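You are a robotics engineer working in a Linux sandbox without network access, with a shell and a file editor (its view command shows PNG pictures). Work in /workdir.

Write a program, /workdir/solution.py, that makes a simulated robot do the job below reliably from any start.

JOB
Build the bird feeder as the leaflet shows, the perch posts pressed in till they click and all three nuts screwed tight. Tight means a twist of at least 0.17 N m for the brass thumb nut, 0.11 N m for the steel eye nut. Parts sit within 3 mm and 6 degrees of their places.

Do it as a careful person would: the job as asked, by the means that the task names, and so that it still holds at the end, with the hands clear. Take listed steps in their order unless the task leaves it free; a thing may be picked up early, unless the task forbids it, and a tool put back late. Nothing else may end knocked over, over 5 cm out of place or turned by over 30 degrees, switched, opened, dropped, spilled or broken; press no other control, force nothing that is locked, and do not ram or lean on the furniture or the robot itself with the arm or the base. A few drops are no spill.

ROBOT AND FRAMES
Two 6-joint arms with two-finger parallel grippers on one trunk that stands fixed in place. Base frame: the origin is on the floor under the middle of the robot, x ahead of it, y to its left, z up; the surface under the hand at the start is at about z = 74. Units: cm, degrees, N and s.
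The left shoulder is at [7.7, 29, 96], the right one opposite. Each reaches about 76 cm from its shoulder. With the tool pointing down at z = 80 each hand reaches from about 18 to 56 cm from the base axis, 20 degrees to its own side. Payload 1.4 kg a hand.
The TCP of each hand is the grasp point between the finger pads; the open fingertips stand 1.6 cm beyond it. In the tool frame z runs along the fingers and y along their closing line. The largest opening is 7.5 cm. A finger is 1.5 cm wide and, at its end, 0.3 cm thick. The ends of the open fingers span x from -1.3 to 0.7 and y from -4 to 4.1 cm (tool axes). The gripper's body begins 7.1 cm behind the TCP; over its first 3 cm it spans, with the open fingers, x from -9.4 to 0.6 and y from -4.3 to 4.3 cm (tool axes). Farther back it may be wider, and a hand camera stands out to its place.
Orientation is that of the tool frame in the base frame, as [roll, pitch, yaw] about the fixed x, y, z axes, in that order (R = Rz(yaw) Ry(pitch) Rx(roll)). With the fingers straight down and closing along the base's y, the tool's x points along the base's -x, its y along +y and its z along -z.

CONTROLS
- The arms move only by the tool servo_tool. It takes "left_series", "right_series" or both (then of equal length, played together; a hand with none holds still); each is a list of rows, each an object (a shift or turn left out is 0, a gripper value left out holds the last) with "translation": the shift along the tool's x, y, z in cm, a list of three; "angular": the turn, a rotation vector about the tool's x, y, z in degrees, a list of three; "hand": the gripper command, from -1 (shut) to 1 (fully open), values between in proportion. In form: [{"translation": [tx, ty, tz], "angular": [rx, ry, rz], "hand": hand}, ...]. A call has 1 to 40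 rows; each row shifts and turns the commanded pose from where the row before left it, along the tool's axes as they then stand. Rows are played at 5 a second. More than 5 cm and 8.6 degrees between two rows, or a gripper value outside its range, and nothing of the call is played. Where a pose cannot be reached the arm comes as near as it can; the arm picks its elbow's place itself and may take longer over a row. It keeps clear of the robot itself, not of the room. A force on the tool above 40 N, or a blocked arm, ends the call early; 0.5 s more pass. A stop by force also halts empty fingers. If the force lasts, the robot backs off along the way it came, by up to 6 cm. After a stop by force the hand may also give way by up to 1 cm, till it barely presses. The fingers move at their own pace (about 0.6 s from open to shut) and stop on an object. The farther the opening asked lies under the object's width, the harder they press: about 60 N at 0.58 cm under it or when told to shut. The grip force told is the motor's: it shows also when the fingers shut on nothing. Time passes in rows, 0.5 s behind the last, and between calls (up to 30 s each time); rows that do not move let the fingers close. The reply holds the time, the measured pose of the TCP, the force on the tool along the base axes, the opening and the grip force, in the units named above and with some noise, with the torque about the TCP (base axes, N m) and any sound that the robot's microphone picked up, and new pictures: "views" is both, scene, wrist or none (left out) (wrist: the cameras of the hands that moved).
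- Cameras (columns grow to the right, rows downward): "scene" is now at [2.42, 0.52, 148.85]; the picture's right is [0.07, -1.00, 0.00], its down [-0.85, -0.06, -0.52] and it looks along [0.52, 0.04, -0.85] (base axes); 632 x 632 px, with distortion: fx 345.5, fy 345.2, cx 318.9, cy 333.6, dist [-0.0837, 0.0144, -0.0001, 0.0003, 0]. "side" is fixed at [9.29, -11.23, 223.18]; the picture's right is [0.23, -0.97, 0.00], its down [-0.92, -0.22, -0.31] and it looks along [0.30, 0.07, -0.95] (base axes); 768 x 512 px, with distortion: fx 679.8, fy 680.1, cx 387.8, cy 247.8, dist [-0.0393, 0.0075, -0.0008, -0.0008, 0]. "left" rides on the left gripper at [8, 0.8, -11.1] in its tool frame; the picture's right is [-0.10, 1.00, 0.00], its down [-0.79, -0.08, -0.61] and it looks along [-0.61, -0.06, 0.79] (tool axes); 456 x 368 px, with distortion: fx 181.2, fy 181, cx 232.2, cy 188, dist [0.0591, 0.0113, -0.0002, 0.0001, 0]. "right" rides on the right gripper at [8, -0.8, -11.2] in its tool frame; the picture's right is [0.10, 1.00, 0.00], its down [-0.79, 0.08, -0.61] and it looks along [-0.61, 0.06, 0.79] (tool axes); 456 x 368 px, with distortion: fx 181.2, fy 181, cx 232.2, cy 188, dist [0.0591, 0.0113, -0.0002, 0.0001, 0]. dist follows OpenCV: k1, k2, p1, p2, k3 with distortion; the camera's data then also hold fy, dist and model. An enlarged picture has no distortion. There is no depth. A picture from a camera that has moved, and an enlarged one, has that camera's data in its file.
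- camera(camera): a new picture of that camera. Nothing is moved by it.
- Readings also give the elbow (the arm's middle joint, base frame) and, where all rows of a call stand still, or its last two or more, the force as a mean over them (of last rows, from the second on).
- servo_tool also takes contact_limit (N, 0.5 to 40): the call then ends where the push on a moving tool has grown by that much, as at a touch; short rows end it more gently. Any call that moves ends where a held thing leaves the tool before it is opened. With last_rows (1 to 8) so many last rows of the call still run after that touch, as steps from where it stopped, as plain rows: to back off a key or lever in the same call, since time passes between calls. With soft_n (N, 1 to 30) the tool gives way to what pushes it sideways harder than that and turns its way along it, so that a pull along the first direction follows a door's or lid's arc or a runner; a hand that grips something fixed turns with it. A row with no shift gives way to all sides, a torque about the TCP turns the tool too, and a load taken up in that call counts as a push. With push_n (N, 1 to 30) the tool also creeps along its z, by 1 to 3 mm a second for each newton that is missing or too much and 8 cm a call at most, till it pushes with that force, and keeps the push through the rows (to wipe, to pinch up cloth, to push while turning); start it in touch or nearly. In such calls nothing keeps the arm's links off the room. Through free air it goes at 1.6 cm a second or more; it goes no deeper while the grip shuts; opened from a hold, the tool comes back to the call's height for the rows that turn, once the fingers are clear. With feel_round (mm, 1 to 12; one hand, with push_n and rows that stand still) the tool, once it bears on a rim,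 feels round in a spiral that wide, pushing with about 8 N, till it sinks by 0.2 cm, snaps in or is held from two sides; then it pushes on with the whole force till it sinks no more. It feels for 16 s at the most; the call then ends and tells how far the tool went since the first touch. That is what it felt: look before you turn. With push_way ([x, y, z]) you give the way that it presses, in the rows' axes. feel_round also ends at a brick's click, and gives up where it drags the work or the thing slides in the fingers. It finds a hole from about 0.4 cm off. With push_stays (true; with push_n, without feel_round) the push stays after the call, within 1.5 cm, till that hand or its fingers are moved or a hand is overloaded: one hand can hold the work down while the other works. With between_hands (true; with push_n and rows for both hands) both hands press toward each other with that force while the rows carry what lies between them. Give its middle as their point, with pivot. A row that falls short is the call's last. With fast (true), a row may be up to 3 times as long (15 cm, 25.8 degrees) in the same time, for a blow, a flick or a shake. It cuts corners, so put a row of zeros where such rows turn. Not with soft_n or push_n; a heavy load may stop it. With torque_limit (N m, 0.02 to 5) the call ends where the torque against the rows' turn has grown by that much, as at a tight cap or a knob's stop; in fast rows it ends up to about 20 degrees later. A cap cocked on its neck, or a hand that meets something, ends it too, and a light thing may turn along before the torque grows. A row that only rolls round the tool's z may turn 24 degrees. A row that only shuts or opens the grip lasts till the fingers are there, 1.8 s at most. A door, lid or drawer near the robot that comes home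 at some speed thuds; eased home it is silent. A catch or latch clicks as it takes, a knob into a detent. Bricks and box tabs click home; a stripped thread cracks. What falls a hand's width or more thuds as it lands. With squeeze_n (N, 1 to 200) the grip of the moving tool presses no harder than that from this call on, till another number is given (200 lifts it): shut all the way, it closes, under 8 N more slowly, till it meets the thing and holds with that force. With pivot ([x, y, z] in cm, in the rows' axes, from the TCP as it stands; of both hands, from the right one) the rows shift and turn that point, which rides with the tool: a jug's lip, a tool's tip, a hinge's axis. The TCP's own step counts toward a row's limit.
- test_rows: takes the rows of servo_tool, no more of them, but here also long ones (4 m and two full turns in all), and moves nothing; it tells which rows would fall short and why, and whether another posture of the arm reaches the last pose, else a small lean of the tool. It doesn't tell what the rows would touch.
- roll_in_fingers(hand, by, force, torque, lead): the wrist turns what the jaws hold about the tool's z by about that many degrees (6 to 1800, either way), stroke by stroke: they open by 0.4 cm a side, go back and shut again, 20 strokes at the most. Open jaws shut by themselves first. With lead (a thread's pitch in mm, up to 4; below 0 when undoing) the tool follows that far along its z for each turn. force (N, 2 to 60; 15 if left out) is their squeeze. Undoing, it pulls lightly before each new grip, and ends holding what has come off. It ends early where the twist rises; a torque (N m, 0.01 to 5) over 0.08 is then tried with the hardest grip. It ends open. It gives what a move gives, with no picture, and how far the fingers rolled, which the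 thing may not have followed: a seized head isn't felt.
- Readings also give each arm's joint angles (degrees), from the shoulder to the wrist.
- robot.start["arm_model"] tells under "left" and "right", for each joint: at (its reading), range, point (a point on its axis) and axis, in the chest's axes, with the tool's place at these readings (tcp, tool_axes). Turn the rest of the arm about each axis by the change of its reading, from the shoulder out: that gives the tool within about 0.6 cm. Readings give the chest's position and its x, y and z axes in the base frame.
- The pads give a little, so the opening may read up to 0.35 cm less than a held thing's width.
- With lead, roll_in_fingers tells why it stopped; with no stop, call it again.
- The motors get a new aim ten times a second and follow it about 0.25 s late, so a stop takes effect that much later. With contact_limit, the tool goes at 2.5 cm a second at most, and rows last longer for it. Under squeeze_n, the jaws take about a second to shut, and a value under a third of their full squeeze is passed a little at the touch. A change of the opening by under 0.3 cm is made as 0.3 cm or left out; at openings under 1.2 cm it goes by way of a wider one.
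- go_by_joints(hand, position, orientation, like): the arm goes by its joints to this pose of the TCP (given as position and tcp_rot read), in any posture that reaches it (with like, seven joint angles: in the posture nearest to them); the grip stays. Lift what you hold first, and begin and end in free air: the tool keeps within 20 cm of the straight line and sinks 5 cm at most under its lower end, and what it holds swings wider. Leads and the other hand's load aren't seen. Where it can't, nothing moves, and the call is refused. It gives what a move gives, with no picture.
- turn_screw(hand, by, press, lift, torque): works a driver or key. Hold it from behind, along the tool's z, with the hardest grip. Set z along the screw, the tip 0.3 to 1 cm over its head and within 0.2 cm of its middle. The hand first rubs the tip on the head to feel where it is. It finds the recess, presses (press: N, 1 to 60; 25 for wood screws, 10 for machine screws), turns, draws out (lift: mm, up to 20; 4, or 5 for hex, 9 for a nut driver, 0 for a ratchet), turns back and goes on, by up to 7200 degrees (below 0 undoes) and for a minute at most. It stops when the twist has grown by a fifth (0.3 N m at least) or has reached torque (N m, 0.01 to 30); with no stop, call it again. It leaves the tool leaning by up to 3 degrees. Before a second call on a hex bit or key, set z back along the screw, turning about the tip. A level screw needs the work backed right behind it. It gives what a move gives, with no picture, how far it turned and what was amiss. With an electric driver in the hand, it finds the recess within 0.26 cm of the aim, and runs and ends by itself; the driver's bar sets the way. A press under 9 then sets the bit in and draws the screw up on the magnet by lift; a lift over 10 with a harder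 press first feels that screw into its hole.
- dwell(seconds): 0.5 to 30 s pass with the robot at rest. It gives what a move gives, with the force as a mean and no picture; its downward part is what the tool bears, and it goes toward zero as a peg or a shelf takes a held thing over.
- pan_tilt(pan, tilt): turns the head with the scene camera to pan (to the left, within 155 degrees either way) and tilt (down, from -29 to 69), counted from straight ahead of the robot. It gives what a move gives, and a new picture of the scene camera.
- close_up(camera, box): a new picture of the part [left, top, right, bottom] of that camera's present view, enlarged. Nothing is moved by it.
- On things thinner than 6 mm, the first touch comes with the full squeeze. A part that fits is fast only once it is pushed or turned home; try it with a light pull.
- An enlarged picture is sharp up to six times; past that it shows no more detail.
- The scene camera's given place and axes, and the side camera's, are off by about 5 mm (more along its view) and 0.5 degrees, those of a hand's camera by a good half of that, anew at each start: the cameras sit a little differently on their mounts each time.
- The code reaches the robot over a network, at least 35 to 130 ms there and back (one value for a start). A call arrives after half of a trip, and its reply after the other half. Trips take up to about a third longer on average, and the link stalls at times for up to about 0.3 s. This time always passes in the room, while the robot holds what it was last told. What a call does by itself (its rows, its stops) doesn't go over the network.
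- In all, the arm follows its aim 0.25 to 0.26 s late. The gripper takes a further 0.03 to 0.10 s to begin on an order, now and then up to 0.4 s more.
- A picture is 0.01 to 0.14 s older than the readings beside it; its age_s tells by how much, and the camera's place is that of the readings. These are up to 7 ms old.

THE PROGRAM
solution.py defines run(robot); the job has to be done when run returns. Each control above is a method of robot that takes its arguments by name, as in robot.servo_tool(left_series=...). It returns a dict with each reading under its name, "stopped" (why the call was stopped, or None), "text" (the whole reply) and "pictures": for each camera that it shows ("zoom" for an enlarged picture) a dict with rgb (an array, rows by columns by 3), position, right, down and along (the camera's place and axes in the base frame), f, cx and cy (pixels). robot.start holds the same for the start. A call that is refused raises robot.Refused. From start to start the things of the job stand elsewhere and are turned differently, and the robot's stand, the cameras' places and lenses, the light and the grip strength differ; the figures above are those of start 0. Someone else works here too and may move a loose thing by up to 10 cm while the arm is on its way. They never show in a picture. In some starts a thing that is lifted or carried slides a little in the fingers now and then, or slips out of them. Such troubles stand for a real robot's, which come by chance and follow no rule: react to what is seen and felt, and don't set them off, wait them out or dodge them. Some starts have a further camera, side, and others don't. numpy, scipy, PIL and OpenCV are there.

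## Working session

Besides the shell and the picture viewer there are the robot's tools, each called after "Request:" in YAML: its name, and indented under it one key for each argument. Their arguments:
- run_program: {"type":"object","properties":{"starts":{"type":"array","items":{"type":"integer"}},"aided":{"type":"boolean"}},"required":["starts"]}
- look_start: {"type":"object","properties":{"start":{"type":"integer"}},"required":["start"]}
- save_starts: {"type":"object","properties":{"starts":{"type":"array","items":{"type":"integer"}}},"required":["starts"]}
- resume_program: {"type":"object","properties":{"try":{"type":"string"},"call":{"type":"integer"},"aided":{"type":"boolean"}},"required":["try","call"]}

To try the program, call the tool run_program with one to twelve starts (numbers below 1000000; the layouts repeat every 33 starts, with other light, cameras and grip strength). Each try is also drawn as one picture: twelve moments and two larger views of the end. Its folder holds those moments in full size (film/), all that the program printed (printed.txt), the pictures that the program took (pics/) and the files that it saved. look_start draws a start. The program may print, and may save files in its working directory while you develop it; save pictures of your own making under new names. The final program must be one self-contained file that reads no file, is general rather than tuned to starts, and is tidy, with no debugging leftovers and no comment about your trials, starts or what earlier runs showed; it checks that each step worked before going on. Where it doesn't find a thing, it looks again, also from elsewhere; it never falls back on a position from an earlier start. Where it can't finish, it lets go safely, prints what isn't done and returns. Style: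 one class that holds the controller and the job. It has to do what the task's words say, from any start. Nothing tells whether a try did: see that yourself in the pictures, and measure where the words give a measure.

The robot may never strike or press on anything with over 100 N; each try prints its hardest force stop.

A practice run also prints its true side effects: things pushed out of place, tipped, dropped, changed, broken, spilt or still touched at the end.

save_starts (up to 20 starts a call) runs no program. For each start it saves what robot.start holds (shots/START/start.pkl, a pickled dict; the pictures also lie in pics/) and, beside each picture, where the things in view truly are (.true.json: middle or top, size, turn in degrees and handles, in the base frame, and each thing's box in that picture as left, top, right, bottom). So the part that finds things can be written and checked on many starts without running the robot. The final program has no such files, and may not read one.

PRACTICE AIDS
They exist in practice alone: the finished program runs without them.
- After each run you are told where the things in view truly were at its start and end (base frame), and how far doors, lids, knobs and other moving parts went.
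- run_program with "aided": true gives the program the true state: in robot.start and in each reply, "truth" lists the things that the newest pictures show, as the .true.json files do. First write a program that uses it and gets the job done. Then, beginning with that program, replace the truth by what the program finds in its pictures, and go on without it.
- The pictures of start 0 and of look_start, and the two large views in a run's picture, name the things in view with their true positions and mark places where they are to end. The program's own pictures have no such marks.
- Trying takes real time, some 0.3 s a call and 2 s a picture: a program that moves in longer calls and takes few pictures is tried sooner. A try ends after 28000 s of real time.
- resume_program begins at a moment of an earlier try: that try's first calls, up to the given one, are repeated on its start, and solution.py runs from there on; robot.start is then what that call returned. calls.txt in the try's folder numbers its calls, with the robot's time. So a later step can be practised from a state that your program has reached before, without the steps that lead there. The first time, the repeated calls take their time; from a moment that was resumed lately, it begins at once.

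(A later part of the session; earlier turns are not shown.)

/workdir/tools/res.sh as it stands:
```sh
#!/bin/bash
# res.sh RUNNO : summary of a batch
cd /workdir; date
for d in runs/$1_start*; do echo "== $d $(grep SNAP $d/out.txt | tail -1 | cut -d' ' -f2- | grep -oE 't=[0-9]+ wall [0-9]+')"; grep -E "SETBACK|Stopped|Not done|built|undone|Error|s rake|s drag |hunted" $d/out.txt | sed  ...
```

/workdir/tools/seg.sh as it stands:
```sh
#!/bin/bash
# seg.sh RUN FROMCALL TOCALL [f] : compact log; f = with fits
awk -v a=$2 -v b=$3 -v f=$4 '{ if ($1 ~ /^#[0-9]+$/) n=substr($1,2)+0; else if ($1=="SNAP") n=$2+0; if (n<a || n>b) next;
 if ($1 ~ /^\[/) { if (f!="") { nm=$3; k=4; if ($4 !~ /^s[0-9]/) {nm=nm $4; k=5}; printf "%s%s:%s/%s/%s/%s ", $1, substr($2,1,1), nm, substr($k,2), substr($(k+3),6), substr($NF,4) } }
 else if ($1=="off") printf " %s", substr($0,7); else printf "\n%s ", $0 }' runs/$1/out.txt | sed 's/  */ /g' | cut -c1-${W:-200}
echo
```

```bash
cd /workdir && cat src/30_class.py src/37_watch.py
```

```text
PARK = np.array([-120.0, 0, 125, 50, 90, 0])
AREA = box((16, 92), (-58, 58), (TABLE, TABLE + 8))
THINGS = ['floor', 'leaflet', 'roof', 'end 1', 'rack', 'end 2', 'pane 1', 'pane 2', 'rail 1', 'rail 2', 'holder', 'wedge',
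          'cup 1', 'cup 2', 'post 1', 'post 2', 'post 3', 'post 4', 'thumb 1', 'thumb 2', 'pan 1', 'pan 2', 'bar', 'eye']
SQUEEZE = dict(cup=15, pan=30, post=50, thumb=40, eye=40)
MATES = dict(rail='post', end='rod', pane='end', roof='rod', bar='rod', thumb='rod', eye='bar')
OUT_OF_REACH = 'out of reach'
DEAD_END, NO_WAY = 9, 20    # the costs of a move from which no way on is known, and of one that cannot be made
FASTENED = ('post',) + NUTS
STANDS = dict(end='rack', pane='rack', post='holder')
SLOTS = dict(end=[turn(2, a) @ shift(-10.6, 0, 0.6) for a in (0, 180)], pane=[shift(0, y, 0.6) for y in (2.8, -2.8)],
             post=[shift(x, 0, 0.6) for x in (-6.3, -2.1, 2.1, 6.3)])


class Trouble(Exception):
    """A step did not work."""


class FeederBuilder:
    """The controller of the two arms and the job."""

    def __init__(self, robot):
        self.robot = robot
        self.rng = np.random.default_rng(0)
        self.reply = robot.start
        self.lens = dict(robot.start['pictures'])
        self.reading = {h: self.tool_reading(h) for h in SIDE}
        self.command = dict(self.reading)
        self.angles = {h: joint_angles(h, self.reading[h]) for h in SIDE}
        self.width = {h: self.reply[h + '_width'] for h in SIDE}
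        self.mount = {h: inv(self.reading[h]) @ camera_pose(self.lens[h]) for h in SIDE}
        self.value, self.parent, self.index, self.cov = {}, {}, {}, np.zeros((0, 0))
        self.things, self.table_tone, self.table = [], {}, None
        self.seat, self.fast, self.home = {}, set(), {}    # fitted parts, fastened ones, stands' own places
        self.pinch, self.adrift, self.mirages, self.clicks, self.setbacks = {}, set(), [], 0, 0
        self.start_filter()

    def note(self, *words):
        """A hook for progress reports."""

    # ------------------------------------------------------------ the filter
    # Each entry is a pose relative to its parent (a thing, a hand or the room), except the joints'
    # errors.  A hand's true pose is base * arm(readings + errors) * local, where `local` takes up
    # what the arm's model leaves unexplained near the present posture.

    def start_filter(self):
        self.enter('scene', camera_pose(self.lens['scene']), spread((0.5, 0.5, 0.9), 0.5))
        for h, s in SIDE.items():
            at_shoulder = adjoint(shift(6, 30 * s, 96))
            self.enter(h + ' base', np.eye(4), at_shoulder @ spread(1.5, 0.7) @ at_shoulder.T)
            self.enter(h + ' joints', np.array([0, 0, -1.0, 0, 0, 0, 0, 0, 0.3, 0.6, 0.9, 0]),
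                       np.diag([0.7, 0.8, 1.2, 3.5, 2.5, 2.5, 0.01, 0.06, 0.2, 0.4, 0.8, 0.5]) ** 2)
            self.enter(h + ' local', np.eye(4), spread(0.1, 0.15))
            self.enter(h + ' eye', self.mount[h], spread(0.35, 0.3), h)
            now = self.angles[h]
            self.angles[h] = joint_angles(h, shift(35, 20 * s, 88) @ turn(1, 180))
            tool = self.pose(h)
            self.update(self.rates(h, None)[:3], delta(tool, links(h, self.angles[h])[-1])[:3], 0.7 ** 2 * np.eye(3))
            self.angles[h] = now

    def enter(self, name, value, cov, parent=None):
        """Sets an entry anew, with no tie to the others."""
        if name not in self.index:
            self.index[name] = slice(len(self.cov), len(self.cov) + len(cov))
            self.cov = np.pad(self.cov, (0, len(cov)))
        i = self.index[name]
        self.cov[i, :] = self.cov[:, i] = 0
        self.cov[i, i] = cov
        self.value[name], self.parent[name] = value, parent

    def attach(self, name, parent):
        """From now on a thing moves with this parent."""
        change = np.eye(len(self.cov))
        change[self.index[name]] = self.rates(name, parent)
        self.cov = change @ self.cov @ change.T
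        self.value[name], self.parent[name] = inv(self.pose(parent)) @ self.pose(name), parent

    def loosen(self, name, cov):
        self.cov[self.index[name], self.index[name]] += cov

    def joint_errors(self, hand, q):
        errors = self.value[hand + ' joints']
        return errors[:6] + errors[6:] * joint_loads(hand, links(hand, q))

    def pose(self, name):
        """The true pose of a thing, camera or hand in the room."""
        if name is None:
            return np.eye(4)
        if name in SIDE:
            return self.true_tool(name, self.angles[name])
        return self.pose(self.parent[name]) @ self.value[name]

    def true_tool(self, hand, q):
        return self.value[hand + ' base'] @ links(hand, q + self.joint_errors(hand, q))[-1] @ self.value[hand + ' local']

    def angles_for(self, hand, T):
        """The joint readings at which the tool truly is at T (one pose, or many with the present sag)."""
        q = joint_angles(hand, inv(self.value[hand + ' base']) @ T @ inv(self.value[hand + ' local']))
        rough = q - self.joint_errors(hand, self.angles[hand])
        return q - self.joint_errors(hand, rough) if q.ndim == 1 else rough

    def twists(self, name):
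        A = np.zeros((6, len(self.cov)))
        while name is not None and name not in SIDE:
            A[:, self.index[name]] = adjoint(self.pose(name))
            name = self.parent[name]
        if name is not None:
            q, base = self.angles[name], adjoint(self.value[name + ' base'])
            J = base @ joint_twists(name, links(name, q + self.joint_errors(name, q)))
            A[:, self.index[name + ' base']] = base
            A[:, self.index[name + ' joints']] = np.c_[J, J * joint_loads(name, links(name, q))]
            A[:, self.index[name + ' local']] = adjoint(self.pose(name))
        return A

    def rates(self, name, seen_from):
        """How a thing's pose relative to another changes with the filter's entries."""
        return adjoint(inv(self.pose(name))) @ (self.twists(name) - self.twists(seen_from))

    def doubt(self, name, seen_from):
        A = self.rates(name, seen_from)
        return A @ self.cov @ A.T

    def update(self, A, miss, noise, rounds=1, relinearise=None):
        before, change = dict(self.value), np.zeros(len(self.cov))
        for k in range(rounds):
            if k:
                A, miss = relinearise()
            gain = np.linalg.solve(A @ self.cov @ A.T + noise, A @ self.cov).T
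            change = gain @ (miss + A @ change)
            for name, i in self.index.items():
                self.value[name] = before[name] + change[i] if before[name].ndim == 1 else before[name] @ step(change[i])
        keep = np.eye(len(self.cov)) - gain @ A
        self.cov = keep @ self.cov @ keep.T + gain @ noise @ gain.T

    def measure(self, name, seen_from, T, noise):
        """Tells the filter that a thing's pose relative to another is T."""
        def linearise():
            return self.rates(name, seen_from), delta(inv(self.pose(seen_from)) @ self.pose(name), T)
        A, miss = linearise()
        self.update(A, miss, noise, 3 if np.linalg.norm(miss[3:]) > DEG else 1, linearise)

    def tool_reading(self, hand):
        R = Rotation.from_euler('xyz', self.reply[hand + '_tcp_rot'], degrees=True).as_matrix()
        return frame(R, self.reply[hand + '_position'])

    def arm_is_at(self, hand, reading):
        """Takes in a new reading; the farther the arm went, the less its local error still holds."""
        q = joint_angles(hand, reading)
        if np.isnan(q).any():
            q = np.delete(self.reply[hand + '_joint angles'], 2)
        went = np.linalg.norm(q - self.angles[hand])
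        self.reading[hand], self.angles[hand] = reading, q
        if went > 0.3:
            name, keep = hand + ' local', np.exp(-0.01 - went / 120 - (went / 60) ** 2)
            i = self.index[name]
            self.cov[i, :] *= keep
            self.cov[:, i] *= keep
            self.loosen(name, (1 - keep ** 2) * spread(0.1, 0.15))
            self.value[name] = step(keep * delta(np.eye(4), self.value[name]))

    # ------------------------------------------------------------ looking

    def eye(self, camera):
        return camera if camera == 'scene' else camera + ' eye'

    def shape(self, name):
        return fingers_shape(self.width[name]) if name in SIDE else SHAPES[kind(name)]

    def zoom(self, camera, points, margin=1.0):
        """An enlarged picture of some points of the room, or None if they are out of view."""
        lens = self.lens[camera]
        size = np.array(lens['rgb'].shape[1::-1])
        P = apply(inv(self.pose(self.eye(camera))), points)
        P = P[P[:, 2] > 2]
        if not len(P):
            return None
        uv = pixels(lens, P)
        pad = margin * lens['f'] / P[:, 2].min()
        low, high = np.clip(uv.min(0) - pad, 0, size), np.clip(uv.max(0) + pad, 0, size)
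        if (high - low).min() < 4:
            return None
        half = np.maximum((high - low) / 2, size / 12)
        middle = np.clip((low + high) / 2, half, size - half)
        corners = [int(round(v)) for v in np.r_[middle - half, middle + half]]
        picture = self.ask('close_up', camera=camera, box=corners)['pictures']['zoom']
        picture['camera'] = camera
        if camera in SIDE:
            self.arm_is_at(camera, camera_pose(picture) @ inv(self.mount[camera]))
        return picture

    def in_view(self, picture):
        """The things that may show in a picture, with their poses in its camera's frame."""
        view, size = inv(self.pose(self.eye(picture['camera']))), np.array(picture['rgb'].shape[1::-1])
        poses = {n: view @ self.pose(n) for n in self.things}
        corners = {n: pixels(picture, apply(T, self.shape(n)['corners'])) for n, T in poses.items()}
        return {n: poses[n] for n, uv in corners.items() if (uv.max(0) > 0).all() and (uv.min(0) < size).all()}

    def screens(self, picture, *names):
        """The solids, in the camera's frame, that may hide some things in a picture."""
        camera = picture['camera']
        view = inv(self.pose(self.eye(camera)))
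        solids = [moved_solids(T, self.shape(n)['solids'], 0.12 * (n in self.seat)) for n, T in self.in_view(picture).items() if n not in names]
        for h in SIDE:
            if h not in names:
                solids.append(moved_solids(view @ self.pose(h), gripper_solids(self.width[h]), 0.1 if h == camera else 0.5))
            if h != camera:
                solids.append(moved_solids(view, self.arm_solids(h)))
        return np.concatenate(solids + [moved_solids(view, PLATE_SOLID)])

    def arm_solids(self, hand):
        F = self.true_links(hand)
        return np.array([moved_solids(F[link], solid, 0.25) for link, _, solid in ARM_PIECES[hand]])

    def true_links(self, hand):
        q = self.angles[hand]
        return [self.value[hand + ' base'] @ F for F in links(hand, q + self.joint_errors(hand, q))[:-1]] + [self.pose(hand)]

    def fit(self, picture, name, T=None, extra=0.0):
        """Fits a thing near where it is expected, or near the pose T; `extra` widens the search."""
        eye, shape = self.eye(picture['camera']), self.shape(name)
        if T is None:
            T, cov = self.pose(name), self.doubt(name, eye)
        else:
            A = adjoint(inv(T)) @ self.twists(eye)
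            cov = A @ self.cov @ A.T
        T = inv(self.pose(eye)) @ T
        found = fit_pose(picture, shape, T, 2 * cov + spread(0.03, 0.1) + extra, self.screens(picture, name), self.rng)
        found['moved'] = np.linalg.norm(apply(found['pose'], shape['middle']) - apply(T, shape['middle']))
        found['colour'] = found['part'] = 0.0
        if found['score']:
            found['part'] = found['count'] / len(visible_edges(endless(picture), shape, found['pose'], NOTHING)[0])
            inside = sample(tones(picture), found['inside'][None])[0] - self.table_tone[picture['camera']]
            found['colour'] = likeness(inside, shape['colour']).mean() if shape['colour'] else 1.0
        return found

    def edge_on(self, picture, name):
        """Whether a picture shows a pane so narrow that it tells nothing about its place within its own plane."""
        return kind(name) == 'pane' and abs(unit((inv(self.pose(name)) @ self.pose(self.eye(picture['camera'])))[:3, 3] - 4 * UP)[1]) < 0.2

    def accept(self, picture, name, found, flaws=0.0):
        info, pull = found['info'].copy(), found['pull'].copy()
        if kind(name) in ROUND:
            info[5, :] = info[:, 5] = pull[5] = 0
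        noise = np.linalg.inv(info + np.linalg.inv(spread(20, 90)))
        flaws += spread((0.5, 0.01, 0.5), (0.03, 5, 0.03)) if self.edge_on(picture, name) else spread(0.01, 0.03)
        self.measure(name, self.eye(picture['camera']), found['pose'] @ step(noise @ pull), noise + flaws)

    # ------------------------------------------------------------ moving

    def ask(self, tool, **arguments):
        try:
            reply = getattr(self.robot, tool)(**arguments)
        except self.robot.Refused as refusal:
            raise Trouble(f'the robot refused a call: {refusal}') from refusal
        self.clicks += any(said.startswith('heard') and 'snap' in said for said in reply['text'].splitlines())
        return reply

    def call(self, tool, **arguments):
        self.reply = self.ask(tool, **arguments)
        for h in SIDE:
            if h + '_position' in self.reply:
                self.arm_is_at(h, self.tool_reading(h))
                self.width[h] = self.reply[h + '_width']
        return self.reply

    def play(self, ways, opening=None, **options):
        """Plays commanded poses, a list for each hand; gives why it stopped, or None."""
        count = max(len(way) for way in ways.values())
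        for first in range(0, count, 40):
            series, lines = {}, {}
            for h, way in ways.items():
                lines[h] = [self.command[h]] + (list(way) + [way[-1]] * count)[first:min(first + 40, count)]
                series[h + '_series'] = rows(lines[h][0], lines[h][1:])
                if opening is not None:
                    series[h + '_series'][0]['hand'] = float(np.clip(opening / 3.75 - 1, -1, 1))
            reply = self.call('servo_tool', **series, **options)
            trouble = reply['stopped'] or (OUT_OF_REACH in reply['text'] and OUT_OF_REACH)
            for h, line in lines.items():
                if not trouble:
                    self.command[h] = line[-1]
                elif 'lies on the row' in reply['text']:
                    self.command[h] = nearest_on(line, self.reading[h])
                else:
                    self.command[h] = self.reading[h]
            if trouble:
                self.adrift.update(ways)
                return trouble
            if any(self.has_slipped(h) for h in ways):
                raise Trouble('a part slipped out of the fingers')
        return None

    def held(self, hand):
        return next((n for n in self.things if self.parent[n] == hand), None)

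    def carrier(self, name):
        """The hand that a thing moves with, or None."""
        return name if name is None or name in SIDE else self.carrier(self.parent[name])

    def has_slipped(self, hand):
        return self.held(hand) is not None and self.width[hand] < min(0.4 * self.pinch[hand], 0.5)

    def joint_way(self, hand, waypoints, length=4.7, angle=8.2):
        """Commanded poses through some sets of joint readings, as few as the rows' limits allow."""
        last, q = self.command[hand], joint_angles(hand, self.command[hand])
        q = self.angles[hand] if np.isnan(q).any() else q
        dense = []
        for goal in waypoints:
            dense += list(np.linspace(q, goal, 2 + int(3 * np.abs(goal - q).max()))[1:])
            q = goal
        poses, way = links(hand, np.array(dense))[-1], []
        for T, following in zip(poses[:-1], poses[1:]):
            turned = np.arccos(np.clip((np.sum(last[:3, :3] * following[:3, :3]) - 1) / 2, -1, 1)) / DEG
            if np.linalg.norm(following[:3, 3] - last[:3, 3]) > length or turned > angle:
                way.append(T)
                last = T
        return way + [poses[-1]]

    def commanded(self, hand, T):
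        q = self.angles_for(hand, T)
        if np.isnan(q).any():
            raise Trouble(f'the {hand} arm is too short for a pose')
        return links(hand, q)[-1]

    def glide(self, hand, T, length=3.0, angle=6.0, **options):
        """Takes the tool straight to the true pose T."""
        return self.play({hand: straight(self.command[hand], self.commanded(hand, T), length, angle)}, **options)


    # ------------------------------------------------------------ keeping track of things

    def refit(self, picture, name, keen=False):
        """Brings a thing's pose up to date from a picture.  The head also seeks round about for a loose
        thing that fits badly; with `keen`, any camera does for any thing.  True if it was seen, False if it
        is not there, None if the picture cannot tell."""
        found, slack, widened = self.fit(picture, name), self.slack(name), 0
        roams = (keen or (picture['camera'] == 'scene' and self.parent[name] is None)) and not self.edge_on(picture, name)
        for scale, count, score in ((1, 25, 0.55), (12, 60, 0.65)) if roams else ():
            if found['count'] >= 8 and (found['score'] < 0.72 or (keen and scale == 1)):
                wider = self.fit(picture, name, extra=scale * slack)
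                if wider['score'] > max(found['score'] + 0.06, score) and wider['count'] >= count:
                    found, widened = wider, scale
        self.note('fit', name, picture, found)
        if found['count'] < 20 or found['part'] < 0.08:
            return None
        score = found['score'] + 0.13 * (name == 'eye')    # bright steel takes the colour of what is behind it
        if score < 0.38:
            return False if found['part'] > 0.4 else None
        if score < 0.4 + 0.01 * min(found['odd'], 35) + 0.15 * (kind(name) in ('pane', 'rod')):
            return None
        if name not in SIDE and (widened or found['odd'] > 20):
            self.loosen(name, max(widened, 0.1) * slack)
        if picture['camera'] in SIDE and found['odd'] > 20 and self.parent.get(name) not in SIDE:
            self.loosen(picture['camera'] + ' local', spread(0.1, 0.15))
        self.accept(picture, name, found)
        return True

    def slack(self, name):
        """How far a thing may slide unnoticed: on the table, in the fingers, or in its seat."""
        if name in SIDE or kind(name) == 'rod':
            return np.zeros((6, 6))
        if self.parent[name] in SIDE:
            A = adjoint(inv(self.value[name]) @ shift(0, 0, 0.5))
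            return A @ spread((0.4, 0.03, 0.4), (1, 8, 1)) @ A.T
        if self.parent[name]:
            return spread(0.15, 1.5)
        return level_spread(self.pose(name), self.shape(name)['middle'], 0.6, 40 / self.shape(name)['size'].max(), 0.01, 0.05)

    def inspect(self, camera, name, also=(), margin=1.2):
        """Takes a close look at a thing, and at some others beside it."""
        picture = self.zoom(camera, apply(self.pose(name), self.shape(name)['corners']), margin)
        if picture is None:
            return None
        for other in also:
            self.refit(picture, other)
        return self.refit(picture, name, True)

    def follow(self, name):
        """Keeps track of the floor or the rack from the head, however far it has been shifted."""
        T, shape = self.pose(name), self.shape(name)
        self.loosen(name, level_spread(T, shape['middle'], 0.03, 0.1, 0, 0))
        if self.inspect('scene', name, margin=2.5) is not False:
            return
        picture, fits = self.zoom('scene', apply(T, shape['corners']), 11), []
        for way in box(*[np.arange(-10.5, 11, 3.5)] * 2, (0,)):
            self.value[name] = shift(*way) @ T
            fits.append(self.fit(picture, name, extra=level_spread(T, shape['middle'], 1.8, 8)))
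        self.value[name] = T
        found = max(fits, key=lambda f: f['score'] * (f['part'] > 0.2))
        if found['score'] < 0.55:
            raise Trouble(f'the {name} is not to be seen')
        self.loosen(name, level_spread(T, shape['middle'], 10, 20, 0.01, 0.05))
        self.accept(picture, name, found)
        raise Trouble(f'the {name} has been moved')

    def look_around(self, hand):
        """Tells where a hand is from all that its camera sees."""
        eye = hand + ' eye'
        picture = self.zoom(hand, apply(self.pose(eye), box((-9, 9), (-8, 3), (10,))), 0)
        if hand not in self.table_tone:
            self.learn_table(picture)
        standing = {n: T for n, T in self.in_view(picture).items() if not self.carrier(n)}
        floor, at_hand = inv(self.pose(eye)) @ self.pose('floor'), adjoint(inv(self.pose('floor')) @ self.pose(hand))
        for scale in (2, 10) if standing else ():
            shape = scenery([(inv(floor) @ T, self.shape(n)) for n, T in standing.items()])
            cov = scale * (self.doubt('floor', eye) + at_hand @ spread(0.1, 0.2) @ at_hand.T)
            found = fit_pose(picture, shape, floor, cov, self.screens(picture, *standing), self.rng)
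            self.note('around', picture, shape, found, apart(floor, found['pose']))
            if found['score'] > 0.5 and found['count'] > 25:
                self.loosen(hand + ' local', spread(0.1, 0.15) * (found['odd'] > 5))
                self.accept(picture, 'floor', found, at_hand @ spread(0.1, 0.25) @ at_hand.T)
                break
        if 'floor' in standing:
            self.refit(picture, 'floor')

    def learn_fingers(self, hand):
        """Finds how the hand's camera sits, from the open fingers in its picture."""
        picture = self.zoom(hand, apply(self.pose(hand), box((-3, 1), (-5.5, 5.5), (-3, 1.6))), 0.5)
        return self.refit(picture, hand)
```

```bash
cd /workdir && cat src/35_search.py; tools/res.sh 036
```

```text
    # ------------------------------------------------------------ finding things

    def learn_table(self, picture):
        """Notes how the table looks to a camera."""
        on_table = np.zeros(picture['rgb'].shape[:2], np.uint8)
        blot(on_table, picture, apply(inv(self.pose(self.eye(picture['camera']))), box((28, 66), (-48, 48), (TABLE,))), 1)
        seen = tones(picture)[on_table > 0][::7]
        seen = seen[seen[:, 0] > np.percentile(seen[:, 0], 85) - 0.5]
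        tone = np.median(seen, 0)
        for _ in range(4):
            tone = np.median(seen[np.argsort(np.abs(seen - tone)[:, 1:].sum(1))[:len(seen) // 2]], 0)
        self.table_tone[picture['camera']] = tone

    def learn_extent(self, picture):
        """Notes the usable part of the table: what the things span, and what is seen to be bare in front of them."""
        outline = np.vstack([self.footprint(n, self.pose(n)) for n in self.things])
        ahead = np.arange(max(outline[..., 0].min(), 20), 18, -1.0)
        uv = pixels(picture, apply(inv(self.pose('scene')), box(ahead, range(-36, 37, 4), (TABLE,))))
        off = sample(tones(picture), uv.reshape(len(ahead), -1, 2)) - self.table_tone['scene']
        bare = (np.abs(off) < [0.35, 0.1, 0.06]).all(2).mean(1) > 0.8
        edge = ahead[np.argmin(np.r_[bare[:-1], False])] + 2
        front = np.float32([[[edge, -36]], [[edge, 36]]])[:2 * (edge < ahead[0])]
        self.table = cv2.convexHull(np.vstack([outline, front]))

    def unexplained(self, picture, things):
        """A mask of what the robot and some known things do not hide."""
        view = inv(self.pose(self.eye(picture['camera'])))
        mask = np.ones(picture['rgb'].shape[:2], np.uint8)
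        blot(mask, picture, apply(view, PLATE), 0, 4)
        for name in things:
            T = view @ self.pose(name)
            for piece in self.shape(name)['pieces']:
                blot(mask, picture, apply(T, piece), 0, 1 + 0.3 * picture['f'] / max(T[2, 3], 10))
        for h in SIDE:
            F = self.true_links(h)
            bodies = [apply(F[link], corners) for link, corners, _ in ARM_PIECES[h] + [(6, CARRIAGE, None)] if h != picture['camera']]
            for s in (1, -1):
                bodies.append(apply(F[6] @ shift(0, s * self.width[h] / 2, 0), FINGER_CORNERS * [1, s, 1]))
            for corners in bodies:
                blot(mask, picture, apply(view, corners), 0, 4 + 0.015 * picture['f'] * (picture['camera'] == 'scene'))
        return mask > 0

    def search(self, picture, names, any_way_up=False, on_floor=False):
        """Looks in a picture for those of the named things whose place is not known: on the table, or
        else on the feeder's floor."""
        camera, view = picture['camera'], self.pose(self.eye(picture['camera']))
        relative = tones(picture) - self.table_tone[camera]
        striking = standing_out(picture, picture['f'] / (1.2 * (view[2, 3] - TABLE)))
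        in_area = np.zeros(relative.shape[:2], np.uint8)
        blot(in_area, picture, apply(inv(view), apply(self.pose('floor'), SHAPES['floor']['corners']) if on_floor else AREA), 1)
        likes, matches = {}, {}
        for name in [n for n in names if n not in self.things]:
            shape, colour = self.shape(name), self.shape(name)['colour']
            if colour not in likes:
                likes[colour] = likeness(relative, colour) * (striking if colour in ('steel', 'paper') else 1)
            like, free = likes[colour], self.unexplained(picture, [n for n in self.things if n != 'floor' or not on_floor])
            places = [T for T in self.slots(name) if name == 'rack' or
                      sample(like, pixels(picture, apply(inv(view) @ T, shape['edges'][None, :, :3]))).mean() > 0.1]
            if any(self.confirm(name, camera, [T], 0.25, 1.5, 0.4) for T in places) or (kind(name) == 'pane' and not any_way_up):
                continue
            ways = rests(name)[:None if any_way_up or kind(name) == 'post' else 1]
            if on_floor:
                ways = [shift(0, 0, SHAPES['floor']['size'][2]) @ T for T in ways]
            elif kind(name) == 'end' and not any_way_up:
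                ways = [shift(0, 0, HOLLOW['rack']) @ T for T in ways]
            keys = []
            for area, window in patches(free & (in_area > 0) & (like > 0.4), 3)[:10]:
                scale = picture['f'] / apply(inv(view), ground(picture, view, (window[:2] + window[2:]) / 2, TABLE))[2]
                if area > 0.05 * np.prod(np.sort(shape['size'])[1:]) * scale ** 2:
                    key = (kind(name),) + tuple(window)
                    if key not in matches:
                        matches[key] = match_shape(picture, view, shape, ways, window, like, free)
                    keys += [key] if matches[key] and matches[key][0][0] > 0.45 else []
            for key in sorted(keys, key=lambda key: 0.2 * self.times_missed(name, matches[key][0][1]) - matches[key][0][0])[:3]:
                poses, best = [], matches[key][0][0]
                for score, T in matches.pop(key):
                    if score > best - 0.15 and all(self.differ(T, other) for other in poses):
                        poses.append(T)
                matches[key] = []
                if self.confirm(name, camera, poses[:4], 0.25 + 0.02 * shape['size'].max(), 4, 0.66 - 0.3 * best):
                    break

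    def times_missed(self, name, T):
        """How often a thing of this kind has turned out not to be near a pose."""
        return sum(sort == kind(name) and np.linalg.norm(middle - apply(T, self.shape(name)['middle'])) < 3 for sort, middle in self.mirages)

    def differ(self, A, B):
        far, turned = apart(A, B)
        return far > 0.8 or turned > 20

    def slots(self, name):
        """Free places in the rack or holder where a thing may stand."""
        if name == 'rack':
            return [self.pose(n) @ inv(SLOTS['end'][0]) for n in self.things if kind(n) == 'end']
        stand = STANDS.get(kind(name))
        places = [self.pose(stand) @ T for T in SLOTS[kind(name)]] if stand in self.things else []
        return [T for T in places if not self.taken(name, T)]

    def taken(self, name, T):
        """Whether a known thing already is where another would be at T."""
        middle = apply(T, self.shape(name)['middle'])
        for other in self.things:
            planes = moved_solids(self.pose(other), self.shape(other)['solids'], 0.25 * (other not in HOLLOW))
            if np.linalg.norm(apply(self.pose(other), self.shape(other)['middle']) - middle) < 1.5 or (planes @ [*middle, 1]).max(1).min() < 0:
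                return True
        return False

    def settle_in_stands(self):
        """Ties what stands in a slot to its rack or holder."""
        for name in self.things:
            stand = STANDS.get(kind(name))
            if stand in self.things and self.parent[name] is None:
                for slot in SLOTS[kind(name)]:
                    T = self.nearest_alike(name, self.pose(stand) @ slot, self.pose(name))
                    far, turned = apart(T, self.pose(name))
                    if far < 1.5 and turned < 10:
                        self.loosen(name, spread((0, 0, 0.3), 1))
                        self.attach(name, stand)
                        self.measure(name, stand, inv(self.pose(stand)) @ T, spread((0.15, 0.15, 0.03), 1.5))

    def nearest_alike(self, name, T, near):
        """Of the poses in which a thing looks as it does at T, the one nearest to another."""
        R = T[:3, :3].T @ near[:3, :3]
        yaw = heading((R[0, 0] + R[1, 1], R[1, 0] - R[0, 1]))
        span = self.shape(name)['headings']
        return T @ turn(2, yaw if kind(name) in ROUND else span * round(yaw / span))

    def confirm(self, name, camera, poses, place, yaw, needed):
        """Takes a close look at some poses that a thing may have, and enters the best if it fits."""
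        shape = self.shape(name)
        picture = self.zoom(camera, apply(poses[0], shape['corners']), 1.5)
        if picture is None:
            return False
        fits = [self.fit(picture, name, T, level_spread(T, shape['middle'], place, yaw)) for T in poses]
        scores = [f['score'] + 0.15 * (f['colour'] - 0.6) - 0.3 * (1 - f['part']) ** 2 for f in fits]
        best = int(np.argmax(scores))
        found = fits[best]
        self.note('confirm', name, np.round(scores, 2), 'needs %.2f colour %.2f part %.2f' % (needed, found['colour'], found['part']))
        if scores[best] < max(needed, 0.55 if name == 'holder' else 0.38) or found['part'] < 0.25 or found['colour'] < 0.15 - 0.09 * (found['score'] > 0.65) \
                or self.taken(name, self.pose(self.eye(camera)) @ found['pose']):
            return False
        self.enter(name, poses[best], level_spread(poses[best], shape['middle'], 2, 15))
        self.things.append(name)
        self.accept(picture, name, found)
        self.settle_in_stands()
        for k, u in enumerate((7.4, -7.4) if name == 'floor' and 'rod 1' not in self.things else ()):
            self.things.append(f'rod {k + 1}')
            self.seated(f'rod {k + 1}', shift(u, 0, 0), spread((0.02, 0.02, 0.03), 0.05))
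        return True

    def seated(self, name, place, play):
        self.seat[name] = place
        self.enter(name, place, play, 'floor')

    def survey(self):
        """One sharp picture of the whole work area from the head."""
        tiles = [self.zoom('scene', box(x, y, (TABLE,))) for x in ((16, 46), (46, 88)) for y in ((-58, -20), (-20, 20), (20, 58))]
        return mosaic(self.zoom('scene', np.vstack([AREA, [[92, 0, 102]]])), tiles)

    def forget(self, name):
        self.things.remove(name)
        self.mirages.append((kind(name), apply(self.pose(name), self.shape(name)['middle'])))
        self.seat.pop(name, None)
        self.fast.discard(name)
        self.enter(name, self.pose(name), spread(1, 1))

    def take_stock(self):
        """Parks the arms, checks from the head that things are where they were, and looks for the others."""
        for hand in SIDE:
            self.park(hand)
        picture = self.survey()
        for name in [n for n in self.things if kind(n) not in ('rod', 'leaflet') and self.parent[n] not in SIDE]:
            if name in HOLLOW:
                self.follow(name)
            elif self.refit(picture, name) is False and self.inspect('scene', name) is False:
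                self.forget(name)
        self.search_thoroughly(picture, THINGS)
        self.note('survey', picture)

    def search_thoroughly(self, picture, names):
        """Searches for things as they are laid out, and for those that were lost also as they may have fallen."""
        self.search(picture, names)
        for on_floor in (False, True):
            lost = [n for n in names if n in self.value and n not in self.things]
            if lost and 'floor' in self.things:
                self.search(picture, lost, True, on_floor)

    def table_points(self):
        """Points just over the bare table, and which of them the head cannot see well."""
        P = box(range(17, 82, 2), range(-54, 55, 2), (TABLE + 0.7,))
        for name in [n for n in self.things if self.parent[n] is None]:
            P = P[gaps_between(P[:, None, :2], self.footprint(name, self.pose(name))[:, 0]) > 0.7]
        view = inv(self.pose('scene'))
        solids = [moved_solids(view @ self.pose(n), self.shape(n)['solids'], 0.4) for n in self.things if self.parent[n] not in SIDE]
        return P, hidden(apply(view, P), np.concatenate(solids + [moved_solids(view, PLATE_SOLID, 1.0)]))

    def viewpoints(self, points):
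        """Postures for a look with a hand's camera, as (hand, joint readings, which of some points it sees)."""
        obstacles, found = self.obstacles(), []
        for hand, s in SIDE.items():
            T = np.array([shift(6, 30 * s, z) @ turn(2, -s * swing) @ shift(out) @ turn(1, 180 - lean) @ turn(2, roll)
                          for z, swing, out, lean, roll in itertools.product(
                              (96, 104), range(-30, 81, 15), (24, 34, 44, 54, 62), (0, 25, 50), (0, 70, -70))])
            T = T[joint_room(self.angles_for(hand, T)) > 5]
            for tool in T[np.minimum(*self.clearances(hand, T, 7.5, obstacles)) > 2.5] if not self.held(hand) else []:
                view = inv(tool @ self.value[hand + ' eye'])
                P = apply(view, points)
                seen = (np.abs(P[:, 0]) < 0.9 * P[:, 2]) & (np.abs(P[:, 1] + 0.25 * P[:, 2]) < 0.55 * P[:, 2])
                seen &= np.linalg.norm(P, axis=1) < 40
                if seen.any():
                    solids = [moved_solids(view, np.array([o[2] for o in obstacles]), 0.3), moved_solids(view @ tool, gripper_solids(7.5), 0.3)]
                    seen[seen] = ~hidden(P[seen], np.concatenate(solids))
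                    found.append((hand, self.angles_for(hand, tool), seen))
        return found

    def hunt(self, names):
        """Looks for one of some things: from the head, then with the hands, first where the head cannot see."""
        self.take_stock()
        points, blind = self.table_points()
        worth, views = np.where(blind, 1, 0.03), []
        for _ in range(14):
            if any(n in self.things for n in names):
                return
            views = views or self.viewpoints(points)
            hand, q, seen = max(views, key=lambda view: worth[view[2]].sum())
            self.park(OTHER[hand])
            self.go(hand, q, 7.5)
            self.look_around(hand)
            best = points[seen & (worth >= 0.5 * worth[seen].max())]
            for side in (best[best[:, 1] <= np.median(best[:, 1])], best[best[:, 1] > np.median(best[:, 1])]):
                picture = self.zoom(hand, side, 4)
                if picture is not None:
                    self.search_thoroughly(picture, THINGS)
                    self.note('hunted', picture)
            worth[seen] *= 0.01
        raise Trouble(f'no {kind(names[0])} is to be seen')
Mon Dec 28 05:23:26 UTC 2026
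== runs/036_start1 t=196 wall 443
hunted; missing ['wedge']
hunted; missing []
#62 45s rake wedge left 1.1847282071004537 [ 5.8  -1.55  0.  ] 35.0
#83 86s SETBACK out of reach [install, make_way, rake, travel, go, insist]
#96 92s rake wedge right 1.3664434835341135 [ 5.8  -1.53  0.  ] 35.0
#97 110s SETBACK out of reach [install, make_way, rake, travel, go, insist]
#110 120s rake wedge right 1.1875450059769412 [5.79 1.58 0.  ] 28.0
#114 138s SETBACK out of reach [install, make_way, rake, insist]
#127 147s rake wedge right 1.433930561313552 [5.79 1.58 0.  ] 35.0
#131 164s SETBACK out of reach [install, make_way, rake, insist]
#144 175s rake wedge right 1.2661332710510587 [ 5.8  -1.53  0.  ] 28.0
#148 196s SETBACK out of reach [install, make_way, rake, insist]
    elif w[0]=='setback': print('#%d %.0fs SETBACK'%(s.robot.n,s.robot.t),w[1],[(f.name,f.lineno) for f in traceback.extract_tb(w[1].__traceback__)[1:]] if isinstance(w[1],Trouble) else trac
AssertionError: enough
== runs/036_start12 t=1060 wall 1967
#124 133s drag floor [-13.   0.   0.] ('floor', 'left', (4.807618607656609))
#294 349s drag floor [-10.  -7.   0.] ('pan 2', 'left', (4.603184207243575))
hunted; missing ['post 4']
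hunted; missing ['post 4']
hunted; missing []
hunted; missing []
#504 595s drag rack [0. 3. 0.] ('end 2', 'right', (1.0211273870381525))
#523 623s rake post 4 right 6.321800711399141 [-5.6   2.16  0.  ] 70.0
#531 638s raked None [1.6, -0.9, -1.2]
#544 648s drag rack [0. 3. 0.] ('end 2', 'right', (1.0052389752643485))
#562 683s rake post 4 right 3.494460801666901 [-5.61  2.13  0.  ] 63.0
#569 697s raked None [2.6, 0.5, -1.0]
#581 705s rake post 4 right 3.056443416273468 [-5.91 -1.06  0.  ] 56.0
#592 732s raked None [2.0, -0.4, -0.5]
#604 742s rake post 4 right 3.067718294342902 [-5.91 -1.06  0.  ] 56.0
#612 765s raked None [1.2, -0.6, -0.2]
#624 774s rake post 4 right 3.019867266055381 [-5.91 -1.06  0.  ] 56.0
#631 796s raked None [3.0, -0.4, -0.2]
#643 806s rake post 4 right 3.0158597845456905 [-5.91 -1.05  0.  ] 56.00000000000003
#652 830s raked None [2.2, -0.2, -0.7]
#664 839s rake post 4 right 2.842511631976115 [-5.91 -1.03  0.  ] 56.0
#672 861s raked None [2.5, -0.9, -1.3]
#683 871s SETBACK post 4 cannot be brought to its place [install]
#694 875s rake post 4 right 3.393972259588056 [-5.91 -1.02  0.  ] 56.0
#702 897s raked None [2.8, 0.0, -1.7]
#714 906s rake post 4 right 4.230471732495435 [-5.9  -1.11  0.  ] 63.0
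#722 930s raked None [4.0, -0.5, -1.3]
#735 938s drag rack [0. 3. 0.] ('end 2', 'right', (1.2023799117470904))
#754 974s rake post 4 right 5.781335709102566 [-5.85 -1.33  0.  ] 70.0
#762 988s raked None [2.7, 0.1, -1.8]
#774 996s rake post 4 right 5.797651803543605 [-5.85 -1.33  0.  ] 70.0
#783 1024s raked None [4.0, -0.5, -2.9]
#798 1033s SETBACK post 4 cannot be brought to its place [install]
#810 1060s SETBACK post 4 cannot be brought to its place [install]
#821 1060s SETBACK post 4 cannot be brought to its place [install]
#832 1060s SETBACK post 4 cannot be brought to its place [install]
    elif w[0]=='setback': print('#%d %.0fs SETBACK'%(s.robot.n,s.robot.t),w[1],[(f.name,f.lineno) for f in traceback.extract_tb(w[1].__traceback__)[1:]] if isinstance(w[1],Trouble) else trac
AssertionError: enough
== runs/036_start16 t=1775 wall 3679
#60 61s SETBACK stopped in row 1 (left hand): the held thing left the tool [install, carry_out, deliver, fit_in, bring_over, insist]
#63 72s SETBACK a part slipped out of the fingers [recover, take_stock, park, go, play]
#82 80s rake wedge right 0.5063564289333464 [-5.9  -1.11  0.  ] 20.99999999999997
#91 134s raked None [1.7, 2.9, 1.1]
#103 141s rake wedge left 0.45171636740080756 [-5.85 -1.32  0.  ] 13.999999999999972
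#107 185s SETBACK wedge is not where it was [install, make_way, rake, make_sure]
#128 197s rake wedge right 0.19575135245357456 [-5.91 -1.01  0.  ] 14.000000000000028
#137 251s raked None [4.4, -0.3, 3.6]
#149 258s rake wedge right 0.4226671955021326 [-5.89 -1.15  0.  ] 13.999999999999972
#158 308s raked None [2.7, 0.0, 2.7]
#170 315s rake wedge right 0.24488594277628162 [-5.9  -1.07  0.  ] 14.0
#180 367s raked None [4.1, -0.4, 5.1]
#192 375s rake wedge left 0.14621090276791845 [-3.95  4.52  0.  ] 0.0
#201 424s raked None [2.3, -1.1, 0.4]
#213 431s rake wedge left 0.10010769734888988 [-5.7   1.86  0.  ] 7.000000000000028
#222 481s raked None [3.8, 0.7, 4.9]
#294 563s SETBACK pan 2 does not sit in its place [install, carry_out, deliver, fit_in, check_seat]
#337 614s SETBACK pan 2 does not sit in its place [install, carry_out, deliver, fit_in, check_seat]
#407 689s SETBACK pan 1 does not sit in its place [install, carry_out, deliver, fit_in, check_seat]
#468 750s drag floor [-9.  1.  0.] ('pan 2', 'left', (2.344672779153727))
hunted; missing ['cup 2']
hunted; missing ['cup 2']
hunted; missing ['cup 2']
hunted; missing ['cup 2']
hunted; missing []
hunted; missing []
#1250 1647s SETBACK stopped in row 5 (right hand): the held thing left the tool [install, carry_out, pick, lift_out, lift, insist]
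#1348 1762s SETBACK out of reach [install, carry_out, deliver, fit_in, start_nut, insist]
#1350 1770s SETBACK stopped in row 27 (left hand): the force on the tool passed its limit at 51 N (the readings are from after the stop) [recover, take_stock, park, go, insist]
#1403 1775s SETBACK the floor is not to be seen [install, deliver, fit_in, start_nut, bring_over, follow]
#1412 1775s SETBACK the floor is not to be seen [recover, take_stock, follow]
    elif w[0]=='setback': print('#%d %.0fs SETBACK'%(s.robot.n,s.robot.t),w[1],[(f.name,f.lineno) for f in traceback.extract_tb(w[1].__traceback__)[1:]] if isinstance(w[1],Trouble) else trac
AssertionError: enough
== runs/036_start5 t=631 wall 1216
#154 180s drag floor [-6. -3.  0.] ('pan 1', 'right', (4.468350070904079))
#342 448s SETBACK stopped in row 22 (left hand): the held thing left the tool [install, carry_out, deliver, fit_in, bring_over, hover, travel, go, insist]
#424 547s rake post 2 left 0.002632480273039082 [-0.31 -5.99  0.  ] 0.0
#431 560s raked None [-1.0, 1.0, 1.3]
#442 567s rake post 2 left 0.04770462949553931 [-0.3  -5.99  0.  ] 6.999999999999972
#450 588s raked None [-3.9, 2.0, 0.8]
#461 597s rake post 2 left 0.004830827176659709 [-0.36 -5.99  0.  ] 8.537736562175269e-07
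#468 617s raked None [-1.4, 4.0, 0.1]
#479 624s SETBACK post 2 cannot be brought to its place [install]
#489 631s SETBACK post 2 cannot be brought to its place [install]
#498 631s SETBACK post 2 cannot be brought to its place [install]
#507 631s SETBACK post 2 cannot be brought to its place [install]
#516 631s SETBACK post 2 cannot be brought to its place [install]
    elif w[0]=='setback': print('#%d %.0fs SETBACK'%(s.robot.n,s.robot.t),w[1],[(f.name,f.lineno) for f in traceback.extract_tb(w[1].__traceback__)[1:]] if isinstance(w[1],Trouble) else trac
AssertionError: enough
```

```bash
cd /workdir && W=230 tools/seg.sh 036_start16 1255 1351 | grep -v "^.*fit \(floor\|bar\|rod\)" | cut -c1-230 | head -150
```

```text
#1264 1654s confirm thumb 1 [0.79] needs 0.36 colour 0.28 part 1.00 
missing [] 
#1264 1654s MOVE thumb 1 right table cost 3.8 w2.5 tilt 0 slant 0 to [ 26. -17. 74.] grasp at [0. 0.1 1.75] 
#1272 1668s before closing [-0.07 -0.06 0.12 0. -0. -0. ] [-0.4, 0.5, 3.9] 
#1273 1670s closed 2.38 2.46 
#1275 1672s in hand [ 0.13 -0.02 -0.15 -0.34 0.19 0.01] 
#1275 1672s carry thumb 1 zmax 80 
#1280 1678s put [ 0.03 0.02 0.05 -0. -0. 0. ] [-1.0, -0.6, 8.8] 
#1284 1681s MOVE thumb 1 left fit cost 3.1 w2.5 tilt 15 slant 0 to [43.49 3.66 90.15] grasp at [0.36 0.21 2.13] 
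#1295 1700s before closing [ 0.03 -0.12 0.03 -0. 0.01 0. ] [-1.2, 2.2, -0.4] 
#1296 1701s closed 2.38 2.46 
#1298 1702s in hand [-0.08 0.01 0.06 0.22 -0.65 -0.09] 
#1299 1702s carry thumb 1 zmax 96 off [0.03 0.05 1.01] off [0.13 0.11 0.41]
#1317 1722s swung None 80 -80 [-0.8, 0.1, -4.1] [0.0, 0.0, 0.06] 2.38 off [-0.17 -0.24 0.34]
#1320 1727s swung None -80 80 [-2.1, 2.4, -10.5] [-0.15, -0.05, -0.04] 2.38 off [0.17 0.03 0.59] off [ 0.05 -0.1 0.94] off [0.15 0.17 0.38]
#1329 1738s swung None 81 -79 [-5.3, 3.2, -8.2] [-0.17, -0.25, 0.06] 2.38 off [-0.19 -0.25 0.39]
#1332 1744s swung None -80 80 [-4.4, 2.6, -10.8] [-0.23, -0.12, -0.05] 2.34 off [0.25 0.07 0.59] off [-0.15 -0.08 0.99] off [0.08 0.18 0.42]
#1344 1756s swung None 81 -80 [1.3, -1.7, -4.9] [-0.06, -0.06, 0.03] 2.34 off [-0.27 -0.37 0.19]
#1347 1762s swung None -80 80 [5.0, -3.1, -7.8] [-0.06, 0.12, 0.0] 2.34 off [ 0.41 -0.02 0.54]
#1348 1762s SETBACK out of reach [('install', 2871), ('carry_out', 2267), ('deliver', 2274), ('fit_in', 2418), ('start_nut', 2533), ('insist', 2075)] 
SNAP 1348 setback t=1762 wall 3370 cpu 583 {'servo_tool': 1901, 'pan_tilt': 2, 'close_up': 870, 'go_by_joints': 3} off [ 0.33 -0.03 0.55]
#1349 1763s carry thumb 1 zmax 93 
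#1350 1770s SETBACK stopped in row 27 (left hand): the force on the tool passed its limit at 51 N (the readings are from after the stop); the commanded pose is now the measured one [('recover', 2897), ('take_stock', 1497), ('park'
SNAP 1350 setback t=1770 wall 3421 cpu 584 {'servo_tool': 1949, 'pan_tilt': 2, 'close_up': 870, 'go_by_joints': 6} off [-28.35 44.21 -0.76]
```

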